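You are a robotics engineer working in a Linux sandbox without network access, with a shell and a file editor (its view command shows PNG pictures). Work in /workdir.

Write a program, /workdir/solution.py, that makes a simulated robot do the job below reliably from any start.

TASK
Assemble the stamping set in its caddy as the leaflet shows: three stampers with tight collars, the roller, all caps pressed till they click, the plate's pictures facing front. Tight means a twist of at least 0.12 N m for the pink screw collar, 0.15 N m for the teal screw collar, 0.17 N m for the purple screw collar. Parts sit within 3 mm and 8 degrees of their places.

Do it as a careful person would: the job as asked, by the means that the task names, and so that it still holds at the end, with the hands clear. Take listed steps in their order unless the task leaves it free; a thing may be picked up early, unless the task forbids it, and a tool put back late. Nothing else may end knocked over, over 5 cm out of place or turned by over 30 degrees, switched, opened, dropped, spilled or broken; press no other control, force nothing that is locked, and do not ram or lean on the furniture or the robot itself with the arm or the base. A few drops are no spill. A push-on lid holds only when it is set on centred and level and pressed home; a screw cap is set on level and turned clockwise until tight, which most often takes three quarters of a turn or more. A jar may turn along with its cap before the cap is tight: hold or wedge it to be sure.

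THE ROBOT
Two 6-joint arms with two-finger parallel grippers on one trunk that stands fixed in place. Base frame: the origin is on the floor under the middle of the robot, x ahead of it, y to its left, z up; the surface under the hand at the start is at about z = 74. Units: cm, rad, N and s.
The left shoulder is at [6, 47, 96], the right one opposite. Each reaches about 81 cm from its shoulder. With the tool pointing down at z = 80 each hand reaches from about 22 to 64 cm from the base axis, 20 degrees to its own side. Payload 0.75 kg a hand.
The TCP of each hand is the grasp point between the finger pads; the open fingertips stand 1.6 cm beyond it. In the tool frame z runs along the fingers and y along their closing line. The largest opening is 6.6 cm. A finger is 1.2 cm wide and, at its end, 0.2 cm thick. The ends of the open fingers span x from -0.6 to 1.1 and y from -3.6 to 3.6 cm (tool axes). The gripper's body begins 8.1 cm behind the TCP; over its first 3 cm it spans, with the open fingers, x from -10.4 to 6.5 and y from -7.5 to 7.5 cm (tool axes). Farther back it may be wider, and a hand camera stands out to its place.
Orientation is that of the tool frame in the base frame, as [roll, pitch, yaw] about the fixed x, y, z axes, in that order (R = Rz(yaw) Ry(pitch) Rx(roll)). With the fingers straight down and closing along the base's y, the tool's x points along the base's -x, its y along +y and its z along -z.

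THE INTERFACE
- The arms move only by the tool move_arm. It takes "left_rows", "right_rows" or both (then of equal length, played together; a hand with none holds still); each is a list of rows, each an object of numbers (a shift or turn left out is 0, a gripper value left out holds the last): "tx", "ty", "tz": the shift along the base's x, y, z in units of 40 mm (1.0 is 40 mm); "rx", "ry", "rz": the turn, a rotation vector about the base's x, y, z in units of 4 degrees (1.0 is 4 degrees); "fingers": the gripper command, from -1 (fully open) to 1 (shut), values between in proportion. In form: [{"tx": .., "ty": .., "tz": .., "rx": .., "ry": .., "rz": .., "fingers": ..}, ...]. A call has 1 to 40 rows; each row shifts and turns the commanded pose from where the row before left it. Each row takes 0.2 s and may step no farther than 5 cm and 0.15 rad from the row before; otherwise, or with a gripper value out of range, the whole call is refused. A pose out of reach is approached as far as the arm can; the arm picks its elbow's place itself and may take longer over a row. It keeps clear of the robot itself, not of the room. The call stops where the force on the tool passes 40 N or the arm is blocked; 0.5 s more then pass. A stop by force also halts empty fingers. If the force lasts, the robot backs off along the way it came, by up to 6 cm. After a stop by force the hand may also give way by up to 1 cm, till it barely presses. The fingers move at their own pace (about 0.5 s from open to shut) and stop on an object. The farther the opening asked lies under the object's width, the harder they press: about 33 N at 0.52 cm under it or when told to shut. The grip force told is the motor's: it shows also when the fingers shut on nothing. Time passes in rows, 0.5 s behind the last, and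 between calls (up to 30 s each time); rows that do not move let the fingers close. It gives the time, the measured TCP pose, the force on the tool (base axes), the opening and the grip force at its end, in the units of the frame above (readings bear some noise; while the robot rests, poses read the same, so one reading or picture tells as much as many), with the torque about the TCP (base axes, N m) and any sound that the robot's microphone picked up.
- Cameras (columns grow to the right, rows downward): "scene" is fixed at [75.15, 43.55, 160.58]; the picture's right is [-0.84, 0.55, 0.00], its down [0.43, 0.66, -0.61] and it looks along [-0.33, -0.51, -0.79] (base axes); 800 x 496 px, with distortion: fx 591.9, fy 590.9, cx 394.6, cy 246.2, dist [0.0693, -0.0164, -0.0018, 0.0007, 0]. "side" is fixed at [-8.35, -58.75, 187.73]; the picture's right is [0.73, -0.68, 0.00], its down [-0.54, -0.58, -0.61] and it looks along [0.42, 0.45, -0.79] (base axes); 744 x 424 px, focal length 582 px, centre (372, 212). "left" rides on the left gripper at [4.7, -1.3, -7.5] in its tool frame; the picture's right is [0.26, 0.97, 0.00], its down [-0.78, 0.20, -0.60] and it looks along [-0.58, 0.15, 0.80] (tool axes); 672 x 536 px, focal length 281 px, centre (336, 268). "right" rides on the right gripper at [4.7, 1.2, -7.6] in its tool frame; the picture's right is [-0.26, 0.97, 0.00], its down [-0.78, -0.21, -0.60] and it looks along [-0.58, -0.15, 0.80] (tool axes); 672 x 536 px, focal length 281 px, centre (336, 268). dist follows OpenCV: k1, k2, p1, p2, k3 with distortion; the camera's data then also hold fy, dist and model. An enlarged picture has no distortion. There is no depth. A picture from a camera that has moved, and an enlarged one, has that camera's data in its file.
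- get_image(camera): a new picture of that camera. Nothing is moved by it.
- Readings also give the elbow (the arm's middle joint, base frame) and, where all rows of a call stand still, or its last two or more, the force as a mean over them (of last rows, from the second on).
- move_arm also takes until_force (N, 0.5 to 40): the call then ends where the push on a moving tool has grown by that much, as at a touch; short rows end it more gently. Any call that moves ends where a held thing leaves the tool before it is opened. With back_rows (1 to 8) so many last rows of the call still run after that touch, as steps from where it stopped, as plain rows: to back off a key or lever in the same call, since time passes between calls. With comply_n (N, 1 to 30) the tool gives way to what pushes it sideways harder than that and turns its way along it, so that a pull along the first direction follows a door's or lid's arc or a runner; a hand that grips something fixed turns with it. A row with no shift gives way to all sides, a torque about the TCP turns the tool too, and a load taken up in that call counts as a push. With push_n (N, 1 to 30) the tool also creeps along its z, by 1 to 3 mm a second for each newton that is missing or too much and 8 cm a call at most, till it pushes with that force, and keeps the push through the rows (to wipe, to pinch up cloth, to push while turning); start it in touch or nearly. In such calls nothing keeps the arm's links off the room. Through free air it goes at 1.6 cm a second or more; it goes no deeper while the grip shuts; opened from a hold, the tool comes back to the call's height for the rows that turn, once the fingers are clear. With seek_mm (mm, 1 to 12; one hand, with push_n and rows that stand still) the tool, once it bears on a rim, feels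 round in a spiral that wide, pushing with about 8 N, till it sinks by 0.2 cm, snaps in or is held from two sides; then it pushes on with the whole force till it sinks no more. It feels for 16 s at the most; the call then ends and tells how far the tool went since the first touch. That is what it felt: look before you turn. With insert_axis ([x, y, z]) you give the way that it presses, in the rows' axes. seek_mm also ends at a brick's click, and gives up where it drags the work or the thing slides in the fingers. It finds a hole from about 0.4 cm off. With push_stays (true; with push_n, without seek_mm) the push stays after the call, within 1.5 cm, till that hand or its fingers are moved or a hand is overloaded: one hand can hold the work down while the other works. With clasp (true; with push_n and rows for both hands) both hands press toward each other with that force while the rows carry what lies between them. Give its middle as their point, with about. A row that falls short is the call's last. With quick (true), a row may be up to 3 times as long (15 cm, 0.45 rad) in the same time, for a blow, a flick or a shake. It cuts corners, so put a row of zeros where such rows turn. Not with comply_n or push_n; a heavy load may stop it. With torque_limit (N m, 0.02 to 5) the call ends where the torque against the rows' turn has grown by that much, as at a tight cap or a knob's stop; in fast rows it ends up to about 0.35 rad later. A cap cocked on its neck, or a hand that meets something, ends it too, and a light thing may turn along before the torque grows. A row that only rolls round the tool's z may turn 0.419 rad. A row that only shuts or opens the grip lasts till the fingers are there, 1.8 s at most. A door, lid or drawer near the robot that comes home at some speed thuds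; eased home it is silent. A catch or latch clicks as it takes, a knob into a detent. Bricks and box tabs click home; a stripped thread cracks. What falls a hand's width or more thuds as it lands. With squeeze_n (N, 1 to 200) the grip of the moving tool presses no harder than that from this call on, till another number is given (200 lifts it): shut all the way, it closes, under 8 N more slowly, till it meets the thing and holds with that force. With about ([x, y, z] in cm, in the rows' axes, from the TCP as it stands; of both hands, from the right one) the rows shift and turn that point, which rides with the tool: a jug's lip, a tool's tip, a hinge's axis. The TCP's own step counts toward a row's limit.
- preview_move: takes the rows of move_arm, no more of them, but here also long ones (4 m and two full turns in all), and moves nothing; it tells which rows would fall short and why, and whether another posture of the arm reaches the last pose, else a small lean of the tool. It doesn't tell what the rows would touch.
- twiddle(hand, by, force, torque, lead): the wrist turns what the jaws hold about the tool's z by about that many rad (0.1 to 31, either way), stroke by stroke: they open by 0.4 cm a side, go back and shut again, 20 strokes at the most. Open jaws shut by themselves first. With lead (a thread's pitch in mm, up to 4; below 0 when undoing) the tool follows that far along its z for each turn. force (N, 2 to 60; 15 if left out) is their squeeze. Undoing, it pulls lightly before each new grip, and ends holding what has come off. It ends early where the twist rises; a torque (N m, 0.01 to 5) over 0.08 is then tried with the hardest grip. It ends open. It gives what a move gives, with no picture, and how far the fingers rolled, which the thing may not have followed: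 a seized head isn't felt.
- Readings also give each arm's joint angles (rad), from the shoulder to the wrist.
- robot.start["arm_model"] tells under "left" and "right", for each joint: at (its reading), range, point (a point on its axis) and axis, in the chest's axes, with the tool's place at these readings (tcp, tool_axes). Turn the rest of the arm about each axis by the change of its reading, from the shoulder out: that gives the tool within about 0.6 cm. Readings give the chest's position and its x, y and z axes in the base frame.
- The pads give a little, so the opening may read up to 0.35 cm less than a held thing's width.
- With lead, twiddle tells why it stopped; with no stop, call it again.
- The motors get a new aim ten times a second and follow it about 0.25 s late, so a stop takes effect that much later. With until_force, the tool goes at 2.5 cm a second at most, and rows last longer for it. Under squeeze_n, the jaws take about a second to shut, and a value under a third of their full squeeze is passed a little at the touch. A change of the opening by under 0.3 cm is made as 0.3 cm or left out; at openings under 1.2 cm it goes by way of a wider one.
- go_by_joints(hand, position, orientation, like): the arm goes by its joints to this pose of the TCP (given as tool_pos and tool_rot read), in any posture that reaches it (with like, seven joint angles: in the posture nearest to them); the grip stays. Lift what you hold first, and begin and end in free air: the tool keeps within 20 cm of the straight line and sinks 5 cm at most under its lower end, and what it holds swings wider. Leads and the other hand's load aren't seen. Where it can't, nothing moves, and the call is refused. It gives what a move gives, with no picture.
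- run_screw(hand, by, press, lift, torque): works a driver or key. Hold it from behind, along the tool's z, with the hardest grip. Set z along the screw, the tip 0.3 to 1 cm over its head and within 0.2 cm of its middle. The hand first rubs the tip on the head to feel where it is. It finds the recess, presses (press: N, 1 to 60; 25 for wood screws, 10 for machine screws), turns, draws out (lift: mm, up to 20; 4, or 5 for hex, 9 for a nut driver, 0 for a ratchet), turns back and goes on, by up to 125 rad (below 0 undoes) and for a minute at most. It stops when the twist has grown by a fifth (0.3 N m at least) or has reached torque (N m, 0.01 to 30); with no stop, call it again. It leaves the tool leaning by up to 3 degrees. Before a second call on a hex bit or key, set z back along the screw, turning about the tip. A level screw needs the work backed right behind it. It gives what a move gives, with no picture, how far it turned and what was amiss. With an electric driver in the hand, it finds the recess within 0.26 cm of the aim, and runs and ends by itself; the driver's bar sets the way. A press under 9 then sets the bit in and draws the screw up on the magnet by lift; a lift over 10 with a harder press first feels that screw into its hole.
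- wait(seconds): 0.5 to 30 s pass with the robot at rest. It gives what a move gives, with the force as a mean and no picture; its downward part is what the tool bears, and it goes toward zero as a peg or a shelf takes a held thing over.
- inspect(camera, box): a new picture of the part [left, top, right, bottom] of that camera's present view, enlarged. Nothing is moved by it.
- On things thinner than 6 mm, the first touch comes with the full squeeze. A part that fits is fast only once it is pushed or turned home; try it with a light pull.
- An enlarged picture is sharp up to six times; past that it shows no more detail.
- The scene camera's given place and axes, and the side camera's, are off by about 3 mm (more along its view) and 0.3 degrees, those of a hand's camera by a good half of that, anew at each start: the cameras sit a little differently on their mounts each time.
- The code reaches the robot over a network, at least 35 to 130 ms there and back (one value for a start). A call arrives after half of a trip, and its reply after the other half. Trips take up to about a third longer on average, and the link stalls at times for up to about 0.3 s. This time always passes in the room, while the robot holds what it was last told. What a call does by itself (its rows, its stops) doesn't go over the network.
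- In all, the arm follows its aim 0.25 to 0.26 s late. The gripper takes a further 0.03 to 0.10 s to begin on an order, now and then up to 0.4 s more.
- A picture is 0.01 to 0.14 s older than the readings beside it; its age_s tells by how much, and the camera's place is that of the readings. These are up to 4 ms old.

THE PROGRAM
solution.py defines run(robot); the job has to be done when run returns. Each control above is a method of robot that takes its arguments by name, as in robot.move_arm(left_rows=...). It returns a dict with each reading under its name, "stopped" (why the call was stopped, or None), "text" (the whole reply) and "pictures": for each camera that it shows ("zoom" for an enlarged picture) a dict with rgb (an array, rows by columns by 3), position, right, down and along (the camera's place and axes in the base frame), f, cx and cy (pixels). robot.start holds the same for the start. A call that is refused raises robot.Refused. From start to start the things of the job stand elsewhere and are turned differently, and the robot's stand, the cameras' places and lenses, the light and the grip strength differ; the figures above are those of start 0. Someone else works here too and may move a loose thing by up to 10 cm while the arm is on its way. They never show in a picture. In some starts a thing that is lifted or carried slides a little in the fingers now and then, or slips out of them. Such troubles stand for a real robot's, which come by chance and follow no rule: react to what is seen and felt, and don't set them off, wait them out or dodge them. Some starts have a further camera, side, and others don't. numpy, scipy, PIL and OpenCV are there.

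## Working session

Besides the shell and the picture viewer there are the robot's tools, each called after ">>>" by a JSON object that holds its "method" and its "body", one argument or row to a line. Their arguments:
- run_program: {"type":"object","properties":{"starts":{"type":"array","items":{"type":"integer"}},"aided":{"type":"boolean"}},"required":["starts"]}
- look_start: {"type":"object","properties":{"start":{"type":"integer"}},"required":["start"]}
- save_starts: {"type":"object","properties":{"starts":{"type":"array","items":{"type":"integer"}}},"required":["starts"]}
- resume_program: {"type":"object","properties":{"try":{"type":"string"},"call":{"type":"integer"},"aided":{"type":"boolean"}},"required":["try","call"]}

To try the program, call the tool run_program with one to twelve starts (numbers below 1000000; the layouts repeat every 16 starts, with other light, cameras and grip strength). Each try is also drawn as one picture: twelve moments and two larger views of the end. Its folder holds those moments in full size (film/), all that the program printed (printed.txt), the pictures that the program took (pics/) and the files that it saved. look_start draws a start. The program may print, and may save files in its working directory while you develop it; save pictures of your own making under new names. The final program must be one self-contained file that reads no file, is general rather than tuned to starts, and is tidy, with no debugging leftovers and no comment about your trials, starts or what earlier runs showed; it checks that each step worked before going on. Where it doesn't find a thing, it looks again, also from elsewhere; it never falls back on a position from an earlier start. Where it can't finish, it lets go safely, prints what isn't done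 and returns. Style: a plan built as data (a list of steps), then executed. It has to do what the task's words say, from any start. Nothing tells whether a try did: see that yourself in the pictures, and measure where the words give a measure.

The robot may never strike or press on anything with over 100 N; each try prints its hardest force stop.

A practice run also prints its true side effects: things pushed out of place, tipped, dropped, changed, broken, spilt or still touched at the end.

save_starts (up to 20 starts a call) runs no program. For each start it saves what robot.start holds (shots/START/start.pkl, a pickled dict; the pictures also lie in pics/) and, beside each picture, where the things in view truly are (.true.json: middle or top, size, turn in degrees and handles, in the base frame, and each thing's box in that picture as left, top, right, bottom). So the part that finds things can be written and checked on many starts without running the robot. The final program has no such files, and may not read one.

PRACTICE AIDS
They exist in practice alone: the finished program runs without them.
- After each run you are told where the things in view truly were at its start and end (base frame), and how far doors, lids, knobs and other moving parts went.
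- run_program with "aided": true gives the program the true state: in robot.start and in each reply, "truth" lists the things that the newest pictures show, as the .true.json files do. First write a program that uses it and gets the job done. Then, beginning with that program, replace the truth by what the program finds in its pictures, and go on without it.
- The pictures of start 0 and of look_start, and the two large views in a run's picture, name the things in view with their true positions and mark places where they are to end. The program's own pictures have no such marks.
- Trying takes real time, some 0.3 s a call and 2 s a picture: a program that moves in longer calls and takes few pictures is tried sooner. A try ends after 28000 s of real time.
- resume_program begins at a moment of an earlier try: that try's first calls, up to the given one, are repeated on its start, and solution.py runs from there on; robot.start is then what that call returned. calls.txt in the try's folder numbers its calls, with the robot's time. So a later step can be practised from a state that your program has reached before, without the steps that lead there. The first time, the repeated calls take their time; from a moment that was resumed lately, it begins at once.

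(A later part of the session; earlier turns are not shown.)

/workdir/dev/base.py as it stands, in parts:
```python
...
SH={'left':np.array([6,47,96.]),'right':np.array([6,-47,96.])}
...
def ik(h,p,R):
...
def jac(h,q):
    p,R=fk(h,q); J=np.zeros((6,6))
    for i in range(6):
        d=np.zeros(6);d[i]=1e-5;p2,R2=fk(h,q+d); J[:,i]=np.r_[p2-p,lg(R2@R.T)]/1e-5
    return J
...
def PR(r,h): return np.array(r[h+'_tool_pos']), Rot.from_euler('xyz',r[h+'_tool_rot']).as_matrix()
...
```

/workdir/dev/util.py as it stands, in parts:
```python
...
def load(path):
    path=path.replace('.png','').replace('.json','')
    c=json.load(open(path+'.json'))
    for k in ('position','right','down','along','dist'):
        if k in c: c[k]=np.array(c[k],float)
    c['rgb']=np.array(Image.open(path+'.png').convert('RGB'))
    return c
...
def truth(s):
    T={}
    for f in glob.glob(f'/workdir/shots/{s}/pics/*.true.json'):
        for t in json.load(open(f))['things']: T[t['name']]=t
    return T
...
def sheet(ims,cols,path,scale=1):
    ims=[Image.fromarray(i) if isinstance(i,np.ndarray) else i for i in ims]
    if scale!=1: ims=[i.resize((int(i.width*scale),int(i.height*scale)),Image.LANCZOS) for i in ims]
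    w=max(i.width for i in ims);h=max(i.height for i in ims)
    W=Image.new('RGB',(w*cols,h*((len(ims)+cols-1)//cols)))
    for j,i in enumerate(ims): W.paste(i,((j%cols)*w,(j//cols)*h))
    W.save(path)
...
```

View /workdir/tmp/a.png

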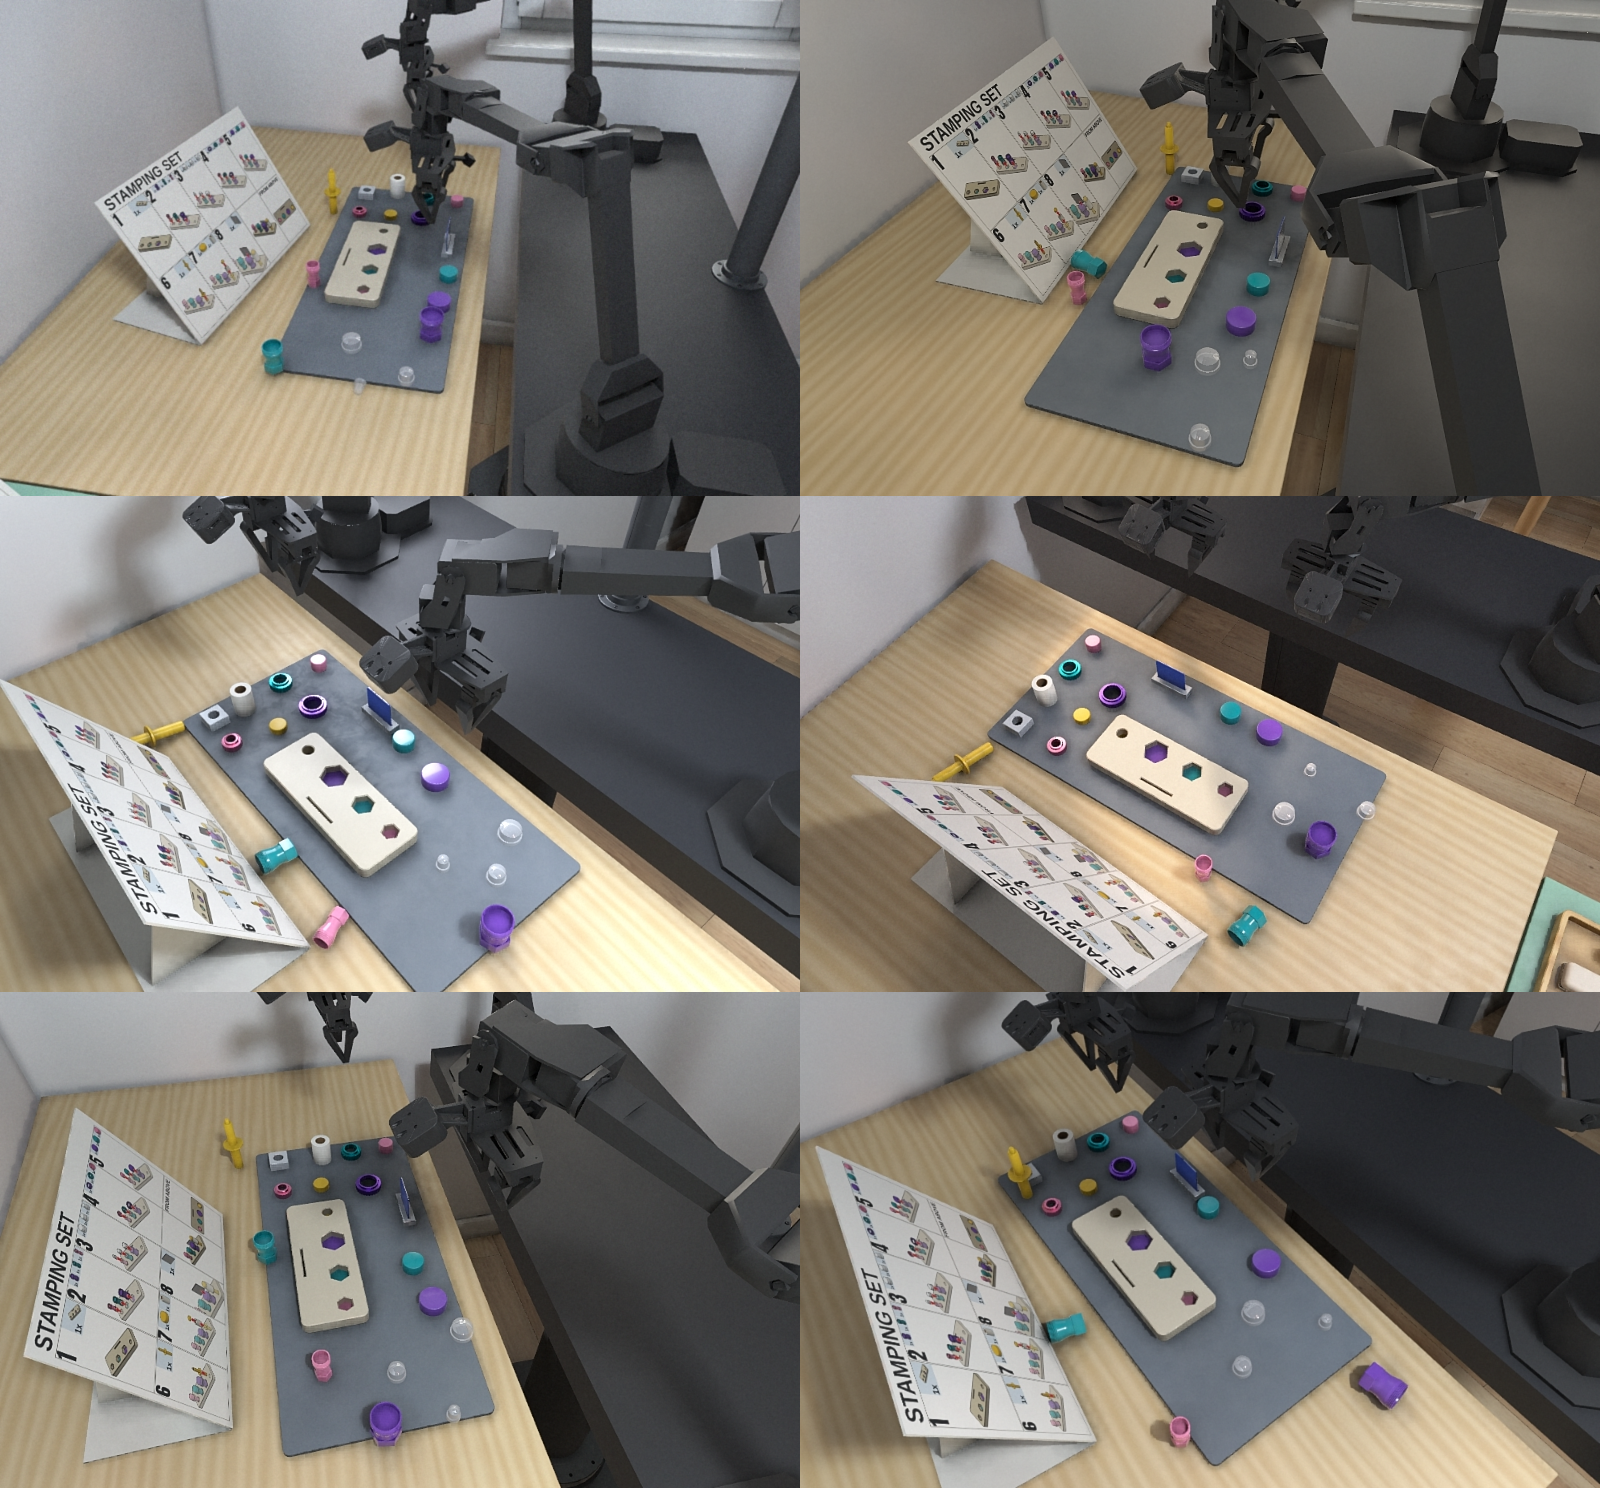

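```bash
cd /workdir/dev; python -c "
from util import *
fs=sorted(glob.glob('../runs/005_start0/pics/*_left.png'))[1:]; fr=sorted(glob.glob('../runs/005_start0/pics/*_right.png'))[1:]
sheet([load(f)['rgb'] for f in (fs[0],fs[5],fr[0],fr[7])],2,'../tmp/a.png')
"; ls ../runs/005_start0/pics | wc -l; cat ../runs/005_start0/calls.txt | head -20; cat cal3.py; python -c "
import pickle
d=pickle.load(open('../shots/0/start.pkl','rb')); print(d.keys()); print(d['text'][:1500]); print({k:(v if k!='rgb' else v.shape) for k,v in d['pictures']['left'].items()}); print({k:(v if k!='rgb' else v.shape) for k,v in d['pictures']['scene'].items()})"
```

```text
70
1 1.6 s go_by_joints
2 3.4 s go_by_joints
3 4.2 s move_arm
4 5.0 s move_arm
5 5.8 s move_arm
6 6.6 s move_arm
7 7.4 s move_arm
8 8.3 s move_arm
9 9.1 s move_arm
10 10.0 s move_arm
11 10.8 s move_arm
12 11.6 s move_arm
13 12.5 s move_arm
14 13.3 s move_arm
15 14.1 s move_arm
16 15.1 s move_arm
17 16.0 s move_arm
18 17.8 s move_arm
19 18.8 s move_arm
20 19.6 s move_arm
from cal1 import *
g,X=pickle.load(open('../tmp/X2.pkl','rb'))
fs=sorted(glob.glob('../runs/005_start0/pics/*_left.png'))[1:]+sorted(glob.glob('../runs/005_start0/pics/*_right.png'))[1:]
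cs=[load(f) for f in fs]
am,log=pickle.load(open('../runs/005_start0/log.pkl','rb'))
D=[];last=None
for n,k,r in log:
    if 'time' in r: last=r
    if n=='get_image':
        h=k['camera']; c=cs[len(D)]; p,R=PR(last,h); ct=moved(c,X[len(D)])
        D.append(dict(h=h,q=ik(h,p,R),p=p,R=R,cp=R.T@(c['position']-p),cR=R.T@Rc(c),tp=ct['position'],tR=Rc(ct)))
for d in D:
    Rt=d['tR']@d['cR'].T; pt=d['tp']-Rt@d['cp']
    print(d['h'][0],'q',d['q'],'cp',d['cp'],'dTCP',pt-d['p'],'drot',np.degrees(lg(Rt@d['R'].T)),'tool',np.degrees(lg(d['R'].T@Rt)))
def gtau(h,q):
    # gravity lever arms at each joint
    out=np.zeros(6)
    def pot(q):
        a=q*SIGN[h]; e=-np.sin(a[1]+BEND-np.pi/2)*L1; w=e-np.sin(a[1]+a[2]-np.pi/2)*L2; p,R=fk(h,q)
        return .8*e/2+.9*(e+w)/2+1.0*(w+R[2,2]*8)
    for i in range(6): out[i]=-(pot(q+np.eye(6)[i]*1e-4)-pot(q))/1e-4*.0981
    return out
for h in SH:
    DD=[d for d in D if d['h']==h]
    for d in DD: d['tau']=gtau(h,d['q'])
    for name,sc in (('offs',0),('offs+flex',1)):
        def res(x):
            out=[]
            for d in DD:
                p0,R0=fk(h,d['q']); p,R=fk(h,d['q']+x[:6]+sc*x[15:21]*d['tau'])
                out.append(np.r_[(p+R@(d['cp']+x[6:9])+x[12:15]-d['tp'])/.05,np.degrees(lg(R@rv(x[9:12])@d['cR']@d['tR'].T))/.1])
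            return np.r_[np.concatenate(out),x[:6]/.03,x[6:9]/.15,x[9:12]/.003,x[12:15]/.2,x[15:21]/.02]
        r=least_squares(res,np.zeros(21)); x=r.x; e=r.fun[:len(DD)*6].reshape(-1,6)*np.r_[[.05]*3,[.1]*3]
        print(h,name,'off deg',np.degrees(x[:6]),'mount',x[6:9],np.degrees(x[9:12]),'base',x[12:15],'flex',np.degrees(x[15:21]),'rms',e.std(0))
    print(e)
dict_keys(['stopped', 'text', 'time', 'left_tool_pos', 'left_tool_rot', 'left_contact_force', 'left_moment', 'left_width', 'left_grip_force', 'left_joint angles', 'left_elbow', 'right_tool_pos', 'right_tool_rot', 'right_contact_force', 'right_moment', 'right_width', 'right_grip_force', 'right_joint angles', 'right_elbow', 'chest position', 'chest axes', 'pictures', 'arm_model'])
time: 0.0
left_tool_pos: [34.39, 7.73, 102.96]
left_tool_rot: [3.129, -0.009, 3.138]
left_contact_force: [0.3, -0.8, 0.2]
left_moment: [0.07, 0.03, -0.02]
left_width: 6.6
left_grip_force: 0.0
left_joint angles: [0.944, 0.471, 0.0, 1.002, 0.0, 1.684, 0.939]
left_elbow: [17.09, 31.71, 120.0]
right_tool_pos: [31.37, -16.25, 109.25]
right_tool_rot: [-3.131, -0.01, -3.138]
right_contact_force: [-0.2, 0.7, 0.0]
right_moment: [0.04, -0.02, 0.06]
right_width: 6.6
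right_grip_force: 0.0
right_joint angles: [0.88, 0.155, 0.0, 1.265, 0.002, 1.737, 0.876]
right_elbow: [12.69, -38.9, 124.71]
chest position: [-0.0, -0.0, 96.01]
chest axes: [[1.0, 0.0004, 0.0], [-0.0004, 1.0, 0.0], [0.0, 0.0, 1.0]]
{'position': array([ 29.71,   6.27, 110.49]), 'right': array([-0.2521,  0.9676,  0.016 ]), 'down': array([0.782 , 0.194 , 0.5923]), 'along': array([ 0.57  ,  0.1618, -0.8055]), 'f': 280.7, 'cx': 336.0, 'cy': 268.0, 'age_s': 0.04, 'rgb': (536, 672, 3)}
{'position': array([ 75.15,  43.55, 160.58]), 'right': array([-0.837 ,  0.5472,  0.    ]), 'down': array([ 0.4336,  0.6632, -0.6101]), 'along': array([-0.3338, -0.5106, -0.7924]), 'f': 591.9, 'cx': 394.6, 'cy': 246.2, 'fy': 590.9, 'dist': array([ 0.0693, -0.0164, -0.0018,  0.0007,  0.    ]), 'model': 'radial', 'age_s': 0.031, 'rgb': (496, 800, 3)}
```

View /workdir/tmp/a.png

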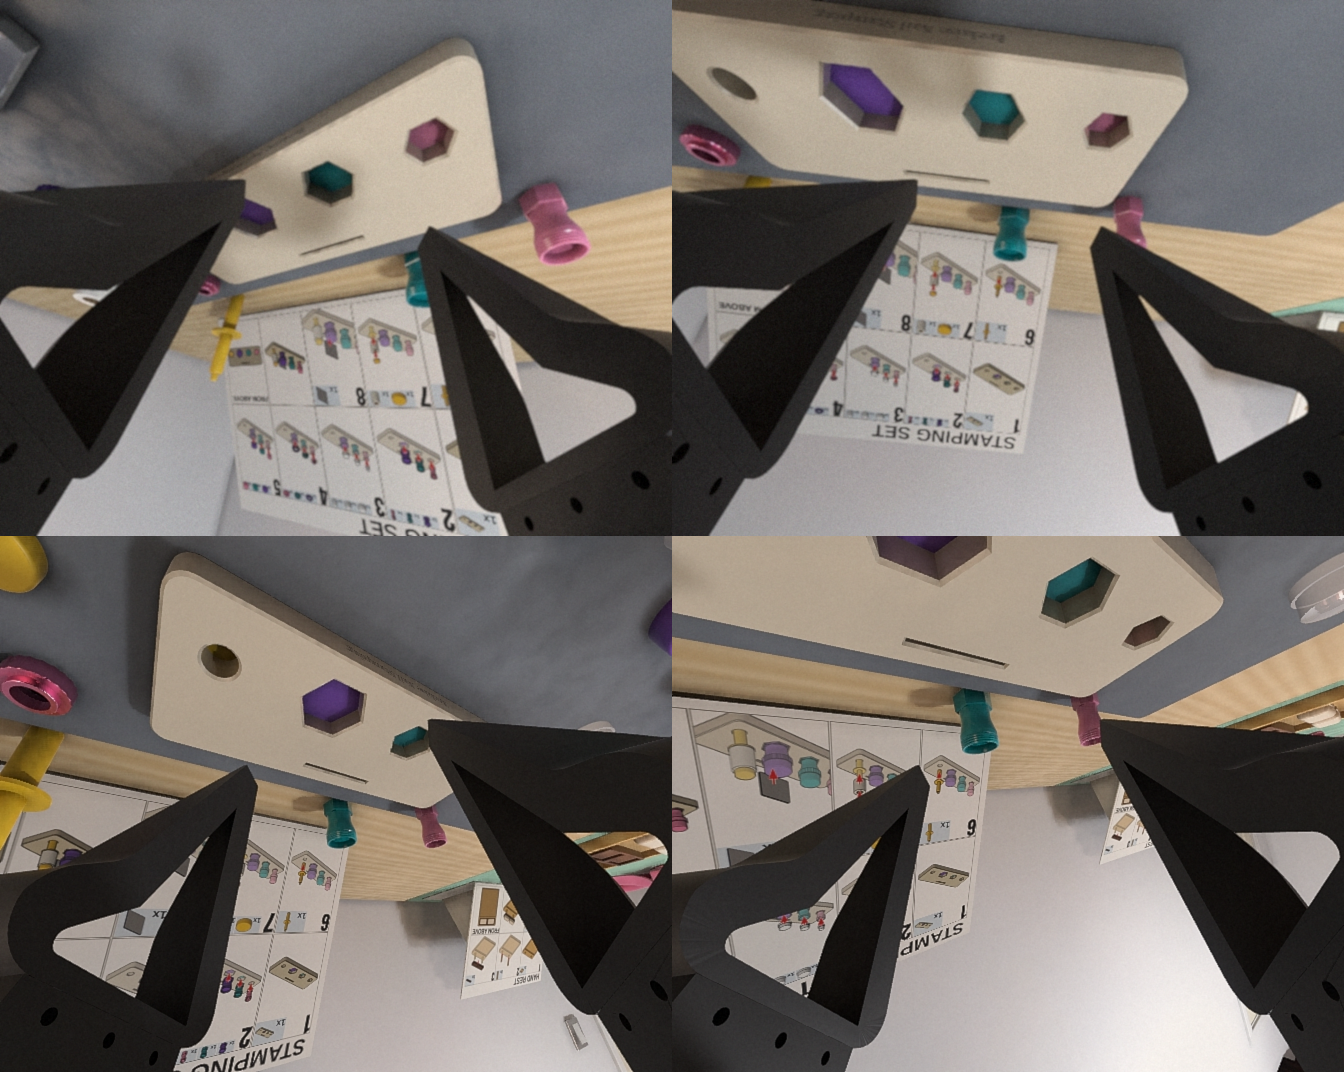

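```bash
cd /workdir/dev; python -c "
from util import *
np.set_printoptions(precision=2,suppress=True,linewidth=200)
for s in range(16):
    d=pickle.load(open(f'../shots/{s}/start.pkl','rb')); p=d['pictures']
    T=truth(s)
    print(s,p['scene']['position'],p['scene']['f'],p['scene']['rgb'].shape[:2],p['scene'].get('model'),p['side']['position'],p['left']['f'],p['left']['rgb'].shape[:2],'dist' in p['left'],d['chest position'],d['left_tool_pos'],d['right_tool_pos'],T['grey parts board']['centre'] if 'grey parts board' in T else None)
print(d['arm_model']['left'])
for k in (157,160): print({a:b for a,b in load('../runs/005_start0/pics/%d_zoom'%k).items() if a!='rgb'})
print(T['grey parts board'])
"; python - <<'E'
import sys; sys.path.insert(0,'/workdir/dev')
from util import *
for s in range(16):
    T=truth(s)
    for k,t in T.items():
        if t.get('tilt',0)>5: print(s,k,t['centre'],t['yaw'],t['tilt'])
E
```

```text
0 [ 75.15  43.55 160.58] 591.9 (496, 800) radial [ -8.35 -58.75 187.73] 280.7 (536, 672) False [-0.0, -0.0, 96.01] [34.39, 7.73, 102.96] [31.37, -16.25, 109.25] None
1 [ 23.55 104.89 157.  ] 660.4 (496, 800) radial [ 84.17  60.8  138.89] 280.7 (536, 672) False [-0.0, 0.0, 96.01] [33.55, 10.75, 99.01] [41.59, -24.6, 101.42] None
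2 [ 21.76  63.42 139.97] 589.1 (496, 800) radial [ 92.78  79.54 157.01] 280.7 (536, 672) False [-0.01, 0.0, 95.99] [35.08, 3.09, 100.95] [42.5, -36.02, 102.3] None
3 [ 69.45  50.13 155.76] 610.1 (496, 800) radial [ 15.84   2.22 177.47] 280.7 (536, 672) False [-0.0, -0.01, 96.0] [34.53, 6.87, 99.65] [34.3, -23.79, 102.07] None
4 [ 14.74  66.79 143.66] 596.5 (496, 800) radial [ 77.01  81.87 179.29] 280.7 (536, 672) False [0.0, -0.0, 96.02] [33.94, 9.61, 104.35] [32.22, -14.35, 101.42] None
5 [ 75.68  50.6  157.26] 660.4 (496, 800) radial [ -6.77 -12.39 213.55] 280.7 (536, 672) False [0.0, -0.0, 96.0] [33.64, 10.57, 98.97] [36.39, -20.4, 103.59] None
6 [ 94.08  29.15 165.64] 615.1 (496, 800) radial [  3.01  63.59 195.18] 280.7 (536, 672) False [0.0, 0.01, 95.98] [32.7, 13.29, 100.8] [32.66, -13.17, 100.75] None
7 [ 50.27  51.97 153.3 ] 585.1 (496, 800) radial [ 11.27 -31.04 174.85] 280.7 (536, 672) False [0.01, 0.0, 95.99] [28.52, 4.24, 104.9] [40.3, -38.52, 99.87] None
8 [-12.61   0.92 150.92] 357.8 (496, 800) radial [ 90.89 -50.07 140.25] 280.7 (536, 672) False [-0.01, -0.0, 96.01] [35.06, 2.85, 96.18] [42.33, -36.83, 100.37] None
9 [ 26.72  72.81 139.43] 560.7 (496, 800) radial [ 88.11  54.07 139.43] 280.7 (536, 672) False [-0.02, 0.0, 96.01] [27.51, 8.87, 107.4] [35.9, -27.63, 98.79] None
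10 [ 68.9   46.07 155.52] 605.0 (496, 800) radial [  0.73  -7.61 170.31] 280.7 (536, 672) False [-0.0, 0.03, 95.99] [34.26, 8.28, 102.41] [36.67, -19.87, 98.43] None
11 [ 84.19  43.74 152.52] 509.8 (496, 800) radial [ 11.65  66.43 136.55] 280.7 (536, 672) False [0.0, 0.03, 96.0] [32.51, 13.76, 100.68] [30.74, -17.3, 106.06] None
12 [ 90.87  24.17 159.08] 552.1 (496, 800) radial [ 31.01  65.41 146.19] 280.7 (536, 672) False [0.01, 0.01, 96.0] [33.13, 12.01, 98.87] [41.64, -26.83, 100.52] None
13 [ 76.86 -53.36 149.7 ] 566.7 (496, 800) radial [-20.1   65.6  172.94] 280.7 (536, 672) False [0.01, -0.0, 95.99] [33.96, 9.36, 100.89] [35.19, -22.48, 103.61] None
14 [ 74.82  60.12 136.62] 572.2 (496, 800) radial [-24.71  75.86 163.33] 280.7 (536, 672) False [-0.01, 0.0, 96.0] [34.41, 7.69, 96.29] [31.23, -16.41, 104.38] None
15 [ 87.3   43.17 147.81] 528.3 (496, 800) radial [ 13.33  59.48 147.81] 280.7 (536, 672) False [0.02, 0.01, 95.99] [27.31, 9.52, 107.92] [34.91, -22.85, 98.5] None
{'at': [1.054, 0.27262, 0.0, 1.14406, 0.00035, 1.74289, 1.04982], 'range': [[-3.05433, 3.05433], [-1.81514, 1.22173], [0.0, 0.0], [0.03491, 3.10669], [-3.05433, 3.05433], [-1.8326, 2.19911], [-3.05433, 3.05433]], 'point': [[6.0, 47.0, -4.81], [6.0, 47.0, 0.0], [6.0, 47.0, 0.0], [12.83, 34.99, 27.29], [22.59, 17.81, 30.36], [27.47, 9.22, 31.89], [27.38, 9.38, 21.42]], 'axis': [[0.0, 0.0, -1.0], [0.8694, 0.4941, 0.0], [0.0, 0.0, 0.0], [0.8694, 0.4941, 0.0], [-0.4883, 0.8591, -0.1534], [0.8694, 0.4941, -0.0003], [0.0093, -0.0156, 0.9998]], 'slides': [False, False, False, False, False, False, False], 'tcp': [27.3, 9.53, 11.92], 'tool_axes': [[-1.0, 0.0034, 0.0085], [0.0036, 0.9999, 0.0155], [-0.0085, 0.0156, -0.9998]]}
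{'position': array([ 75.15,  43.55, 160.58]), 'right': array([-0.84,  0.55,  0.  ]), 'down': array([ 0.43,  0.66, -0.61]), 'along': array([-0.33, -0.51, -0.79]), 'f': 1850.6, 'cx': 507.7, 'cy': 3.7, 'age_s': 0.047}
{'position': array([ 75.15,  43.55, 160.58]), 'right': array([-0.84,  0.55,  0.  ]), 'down': array([ 0.43,  0.66, -0.61]), 'along': array([-0.33, -0.51, -0.79]), 'f': 859.0, 'cx': 392.5, 'cy': 139.4, 'age_s': 0.021}
0 small jelly head [37.6, 31.9, 74.9] 161.0 99
1 small jelly head [42.3, 31.3, 74.9] -90.0 99
2 teal stamper barrel [61.8, -2.7, 75.6] 75.0 88
5 pink stamper barrel [56.5, 14.0, 75.2] 112.0 87
5 teal stamper barrel [56.2, 0.2, 75.6] 90.0 87
5 roller handle [59.4, -32.4, 75.9] 111.0 80
6 teal stamper barrel [68.5, 22.0, 75.6] 79.0 88
6 roller handle [70.5, -31.9, 75.9] -110.0 80
9 purple stamper barrel [37.7, 26.6, 77.0] 172.0 15
9 roller handle [55.3, -45.0, 75.9] 171.0 80
10 teal stamper barrel [58.7, 0.7, 75.6] -111.0 87
10 purple stamper barrel [28.4, 35.0, 76.0] 3.0 87
11 pink stamper barrel [67.7, 21.7, 75.2] 94.0 87
11 teal stamper barrel [68.3, 15.7, 75.6] -89.0 87
12 teal stamper barrel [66.3, 3.5, 75.6] 100.0 87
13 purple stamper barrel [31.1, 26.2, 77.0] 12.0 16
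15 medium jelly head [35.0, 26.9, 75.3] -177.0 99Traceback (most recent call last):
  File "<string>", line 10, in <module>
    print(T['grey parts board'])
          ~^^^^^^^^^^^^^^^^^^^^
KeyError: 'grey parts board'
```

```bash
cd /workdir/dev; cat > an6.py <<'E'
from base import *
am,log=pickle.load(open('../runs/005_start0/log.pkl','rb'))
for h in SH:
    A=[];B=[];Qs=[]
    for n,k,r in log:
        if r.get('h')==h and 'qc' in r:
            p,R=PR(r,h); q=ik(h,p,R); J=jac(h,q); J[:3]/=100
            tau=J.T@np.r_[r[h+'_contact_force'],r[h+'_moment']]
            A.append(r['qc']-q); B.append(tau); Qs.append(q)
    A=np.array(A);B=np.array(B)
    print(h,len(A))
    for j in range(6):
        c=np.polyfit(A[:,j],B[:,j],1); print(j,'slope %.1f icpt %.2f'%tuple(c),'corr %.2f'%np.corrcoef(A[:,j],B[:,j])[0,1],'dq sd %.1f mean %.1f'%(A[:,j].std()*1e3,A[:,j].mean()*1e3),'tau sd %.2f range %.2f %.2f'%(B[:,j].std(),B[:,j].min(),B[:,j].max()))
print(log[5][2]['text'])
E
python an6.py
```

```text
left 77
0 slope -7.5 icpt 0.01 corr -0.07 dq sd 2.6 mean -0.1 tau sd 0.29 range -0.62 0.78
1 slope -27.0 icpt -0.14 corr -0.43 dq sd 11.9 mean -19.0 tau sd 0.75 range -2.04 2.01
2 slope -202.9 icpt -1.40 corr -0.67 dq sd 6.9 mean -7.2 tau sd 2.10 range -3.18 3.29
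3 slope -8.3 icpt -0.01 corr -0.30 dq sd 4.1 mean -0.1 tau sd 0.11 range -0.36 0.26
4 slope -131.0 icpt -0.38 corr -0.46 dq sd 5.4 mean -2.1 tau sd 1.52 range -2.45 2.14
5 slope -2.9 icpt -0.00 corr -0.28 dq sd 4.5 mean -0.2 tau sd 0.05 range -0.09 0.09
right 26
0 slope -25.3 icpt -0.04 corr -0.14 dq sd 2.0 mean -0.3 tau sd 0.36 range -0.82 1.05
1 slope -77.6 icpt -0.98 corr -0.62 dq sd 9.0 mean -16.3 tau sd 1.12 range -2.35 2.76
2 slope -216.1 icpt -1.73 corr -0.63 dq sd 5.5 mean -8.4 tau sd 1.86 range -2.93 3.59
3 slope -10.0 icpt 0.02 corr -0.27 dq sd 4.5 mean 0.6 tau sd 0.16 range -0.42 0.44
4 slope -20.8 icpt -0.03 corr -0.11 dq sd 5.5 mean -0.9 tau sd 1.04 range -1.84 2.11
5 slope 2.1 icpt 0.00 corr 0.17 dq sd 4.0 mean -1.1 tau sd 0.05 range -0.11 0.10
time: 6.6
left_tool_pos: [47.56, 4.16, 85.75]
left_tool_rot: [-3.121, 0.417, 2.377]
left_contact_force: [-8.0, 8.8, 0.5]
left_moment: [-0.23, -0.14, 0.06]
left_width: 6.6
left_grip_force: 0.0
left_joint angles: [0.798, 0.695, 0.0, 1.258, 0.012, 0.771, 0.021]
left_elbow: [22.58, 30.0, 115.2]
right_tool_pos: [25.06, -37.99, 107.7]
right_tool_rot: [3.14, -0.019, -2.618]
right_contact_force: [3.5, 2.4, 3.3]
right_moment: [-0.14, 0.15, -0.01]
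right_width: 6.6
right_grip_force: 0.0
right_joint angles: [0.44, -0.476, 0.0, 1.97, 0.0, 1.667, -0.084]
right_elbow: [-1.59, -50.6, 125.4]
left joints allow a turn about the tool's z of: [2.967, -2.967]
chest position: [-0.0, -0.0, 96.01]
chest axes: [[1.0, 0.0, 0.0], [0.0, 1.0, 0.0], [0.0, 0.0, 1.0]]
```

```bash
mkdir -p /workdir/src; cd /workdir/src; cat > 10_geometry.py <<'E'
"""Assembles the stamping set in its caddy.

Lengths are in cm, angles in rad, forces in N. A pose is a 4 x 4 matrix.
"""
import itertools
from dataclasses import dataclass, field

import cv2
import numpy as np
from scipy.spatial.transform import Rotation

# ---------------------------------------------------------------- geometry

X, Y, Z = np.eye(3)
DOWN = np.diag([-1.0, 1.0, -1.0, 1.0])
rad = np.radians
norm = np.linalg.norm
inv = np.linalg.inv


def unit(vector):
    return vector / np.maximum(norm(vector, axis=-1, keepdims=True), 1e-12)


def make_pose(position, rotation=np.eye(3)):
    position, rotation = np.asarray(position, float), np.asarray(rotation, float)
    pose = np.zeros(np.broadcast_shapes(position.shape[:-1], rotation.shape[:-2]) + (4, 4))
    pose[..., :3, :3], pose[..., :3, 3], pose[..., 3, 3] = rotation, position, 1.0
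    return pose


def rotation_of(vector):
    vector = np.asarray(vector, float)
    return Rotation.from_rotvec(vector.reshape(-1, 3)).as_matrix().reshape(vector.shape + (3,))


def turn(axis, angle):
    """Pose that turns about an axis through the origin."""
    return make_pose(np.zeros(3), rotation_of(np.asarray(angle, float)[..., None] * axis))


def shift(vector):
    return make_pose(vector)


def apply(pose, points):
    return points @ np.swapaxes(pose[..., :3, :3], -1, -2) + pose[..., None, :3, 3]


def nudge(pose, twist):
    """The pose shifted by twist[:3] and turned about its own origin by twist[3:]."""
    twist = np.asarray(twist, float)
    return make_pose(pose[..., :3, 3] + twist[..., :3], rotation_of(twist[..., 3:]) @ pose[..., :3, :3])


def twist_to(start, goal):
    """The twist that nudges start to goal."""
    change = goal[..., :3, :3] @ np.swapaxes(start[..., :3, :3], -1, -2)
    turned = Rotation.from_matrix(change.reshape(-1, 3, 3)).as_rotvec().reshape(change.shape[:-1])
    return np.concatenate([goal[..., :3, 3] - start[..., :3, 3], turned], -1)


def angle_between(a, b):
    return np.arccos(np.clip((unit(a) * unit(b)).sum(-1), -1, 1))


def heading(vector):
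    return np.arctan2(vector[..., 1], vector[..., 0])


def compass(angle):
    """Level unit vectors with these headings."""
    return np.stack([np.cos(angle), np.sin(angle), np.zeros_like(angle)], -1)


def wrap(angle, period=2 * np.pi):
    return (angle + period / 2) % period - period / 2


def tool_frame(azimuth, tilt, roll=0.0):
    """Tool leaning by tilt from straight down, its fingers toward the azimuth."""
    return turn(Z, azimuth) @ turn(Y, -np.asarray(tilt)) @ DOWN @ turn(Z, roll)


class Trouble(Exception):
    """A step did not work out; the scene has to be looked at again."""


E
cat > 20_arm.py <<'E'
# ---------------------------------------------------------------- arm model

UPPER_ARM, FOREARM, HAND = np.hypot(30.0, 6.0), 30.0, 20.0
ELBOW_STRAIGHT = np.arctan2(6.0, 30.0)
WRIST_TO_TOOL = turn(Y, -np.pi / 2) @ DOWN
JOINT_LOW = np.array([-3.0, -1.75, ELBOW_STRAIGHT + 0.24, -2.0, 0.25, -2.9])
JOINT_HIGH = np.array([3.0, 1.18, 2.75, 2.0, 2.12, 2.9])
READ_JOINTS = [0, 1, 3, 4, 5, 6]
CALIBRATION_SPREAD = np.r_[[0.035] * 6, [0.004] * 6, [0.17] * 3, [0.003] * 3, [0.4] * 3]
UNMODELLED_SPREAD = np.r_[[0.07] * 3, [0.003] * 3]


def chain(q):
    """Elbow, wrist and tool pose, all from the shoulder, at these joint angles."""
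    yaw = turn(Z, q[..., 0])
    elbow = (yaw @ turn(Y, q[..., 1] + ELBOW_STRAIGHT - np.pi / 2))[..., :3, 0] * UPPER_ARM
    forearm = yaw @ turn(Y, q[..., 1] + q[..., 2] - np.pi / 2)
    wrist = elbow + forearm[..., :3, 0] * FOREARM
    tool = forearm @ turn(X, q[..., 3]) @ turn(Y, q[..., 4]) @ turn(X, q[..., 5]) @ WRIST_TO_TOOL
    tool[..., :3, 3] = wrist + tool[..., :3, 2] * HAND
    return elbow, wrist, tool


def joints_of(tool):
    """Joint angles for a tool pose from the shoulder; out of reach, the elbow is straight."""
    wrist = tool[..., :3, 3] - tool[..., :3, 2] * HAND
    stretch = ((wrist ** 2).sum(-1) - UPPER_ARM ** 2 - FOREARM ** 2) / (2 * UPPER_ARM * FOREARM)
    bend = np.arccos(np.clip(stretch, -1, 1))
    rise = (np.arctan2(wrist[..., 2], norm(wrist[..., :2], axis=-1))
            + np.arctan2(FOREARM * np.sin(bend), UPPER_ARM + FOREARM * np.cos(bend)))
    waist, shoulder, elbow = heading(wrist), np.pi / 2 - ELBOW_STRAIGHT - rise, bend + ELBOW_STRAIGHT
    forearm = turn(Z, waist) @ turn(Y, shoulder + elbow - np.pi / 2)
    rest = np.swapaxes(forearm, -1, -2) @ tool @ WRIST_TO_TOOL.T
    return np.stack([waist, shoulder, elbow, np.arctan2(rest[..., 1, 0], -rest[..., 2, 0]),
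                     np.arccos(np.clip(rest[..., 0, 0], -1, 1)),
                     np.arctan2(rest[..., 0, 1], rest[..., 0, 2])], -1)


def jacobian(q):
    step = 1e-5
    return twist_to(chain(q)[2], chain(q + step * np.eye(6))[2]).T / step


def gravity_torque(q):
    """Rough torque (N m) of the arm's own weight at each joint."""
    def energy(angles):
        elbow, wrist, tool = chain(angles)
        return 0.0981 * (0.85 * elbow[..., 2] + 1.45 * wrist[..., 2] + 8 * tool[..., 2, 2])
    step = 1e-4
    return (energy(q)[..., None] - energy(q[..., None, :] + step * np.eye(6))) / step


def within_limits(q):
    return ((q >= JOINT_LOW) & (q <= JOINT_HIGH)).all(-1)


class ArmModel:
    """Where a hand and its camera truly are, learnt from pictures of the caddy.

    The calibration holds the joints' zero errors, their give under the arm's weight,
    the camera's error on its mount and a shift of the whole arm.
    """

    def __init__(self, shoulder, mount):
        self.shoulder, self.mount = shoulder, mount
        self.calibration = np.zeros(len(CALIBRATION_SPREAD))
        self.covariance = np.diag(CALIBRATION_SPREAD ** 2)
        self.sightings = []

    def as_read(self, q):
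        return shift(self.shoulder) @ chain(q)[2]

    def joints_as_read(self, pose):
        return joints_of(shift(-self.shoulder) @ pose)

    def tool(self, q, calibration=None):
        c = self.calibration if calibration is None else calibration
        true_q = q + c[..., :6] + c[..., 6:12] * gravity_torque(q)
        return shift(self.shoulder + c[..., 18:]) @ chain(true_q)[2]

    def camera_on_tool(self, calibration=None):
        return nudge(self.mount, (self.calibration if calibration is None else calibration)[..., 12:18])

    def solve(self, pose):
        c = self.calibration
        true_q = joints_of(shift(-self.shoulder - c[18:]) @ pose)
        q = true_q - c[:6] - c[6:12] * gravity_torque(true_q - c[:6])
        q[..., 2] = np.where(true_q[..., 2] > ELBOW_STRAIGHT + 0.05, q[..., 2], 0.0)
        return q

    def camera(self, q):
        """Camera poses at joint angles q, and their slopes with the calibration."""
        step = 1e-5
        trials = self.calibration + step * np.eye(len(self.calibration) + 1, len(self.calibration), -1)
        poses = self.tool(q[..., None, :], trials) @ self.camera_on_tool(trials)
        slopes = twist_to(poses[..., :1, :, :], poses[..., 1:, :, :]) / step
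        return poses[..., 0, :, :], np.swapaxes(slopes, -1, -2)

    def predict(self, q):
        """Camera pose at q and its covariance."""
        pose, slopes = self.camera(q)
        return pose, slopes @ self.covariance @ slopes.T + np.diag(UNMODELLED_SPREAD ** 2)

    def learn(self, q, camera, information):
        """Takes in a measured camera pose and fits the calibration anew."""
        weight = information @ inv(np.eye(6) + np.diag(UNMODELLED_SPREAD ** 2) @ information)
        self.sightings.append((q, camera, weight))
        angles, cameras, weights = map(np.array, zip(*self.sightings))
        prior = np.diag(CALIBRATION_SPREAD ** -2.0)
        for step in range(3):
            poses, slopes = self.camera(angles)
            errors = twist_to(poses, cameras)
            misfit = np.einsum('ni,nij,nj->n', errors, weights, errors)
            trust = weights / (1 + (misfit / 30 if step else 0 * misfit))[:, None, None]
            self.covariance = inv(prior + np.einsum('nia,nij,njb->ab', slopes, trust, slopes, optimize=True))
            pull = np.einsum('nia,nij,nj->a', slopes, trust, errors) - prior @ self.calibration
            self.calibration = self.calibration + self.covariance @ pull


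E
cd ..; cat > build.py <<'E'
import glob,sys
parts=[open(f).read() for f in sorted(glob.glob('/workdir/src/[0-9]*.py'))]
body=''.join(parts).rstrip()+'\n'
open('/workdir/dev/lib.py','w').write(body)
if len(sys.argv)>1:
    extra=''.join('\n\n'+open(f'/workdir/dev/{a}.py').read() for a in sys.argv[1:] if a!='final')
    open('/workdir/solution.py','w').write(body+extra)
E
python build.py; cd dev; python - <<'E'
from lib import *
import pickle,time
np.set_printoptions(precision=3,suppress=True,linewidth=200)
d=pickle.load(open('../shots/3/start.pkl','rb'))
for h in('left','right'):
    T=make_pose(d[h+'_tool_pos'],Rotation.from_euler('xyz',d[h+'_tool_rot']).as_matrix())
    m=ArmModel(np.array(d['arm_model'][h]['point'][1])+d['chest position'],np.eye(4))
    q=m.joints_as_read(T); print(q,d[h+'_joint angles'],twist_to(m.as_read(q),T))
    t=time.time(); m.predict(q); print(time.time()-t)
E
```

```text
[-0.953  0.495  1.072  0.     1.59  -0.95 ] [0.953, 0.497, 0.0, 1.07, 0.0, 1.59, 0.948] [ 0.  0.  0.  0.  0. -0.]
0.0006175041198730469
[0.686 0.036 1.658 0.001 1.459 0.683] [0.688, 0.037, 0.0, 1.656, 0.002, 1.461, 0.682] [ 0.  0. -0.  0. -0.  0.]
0.0004677772521972656
```

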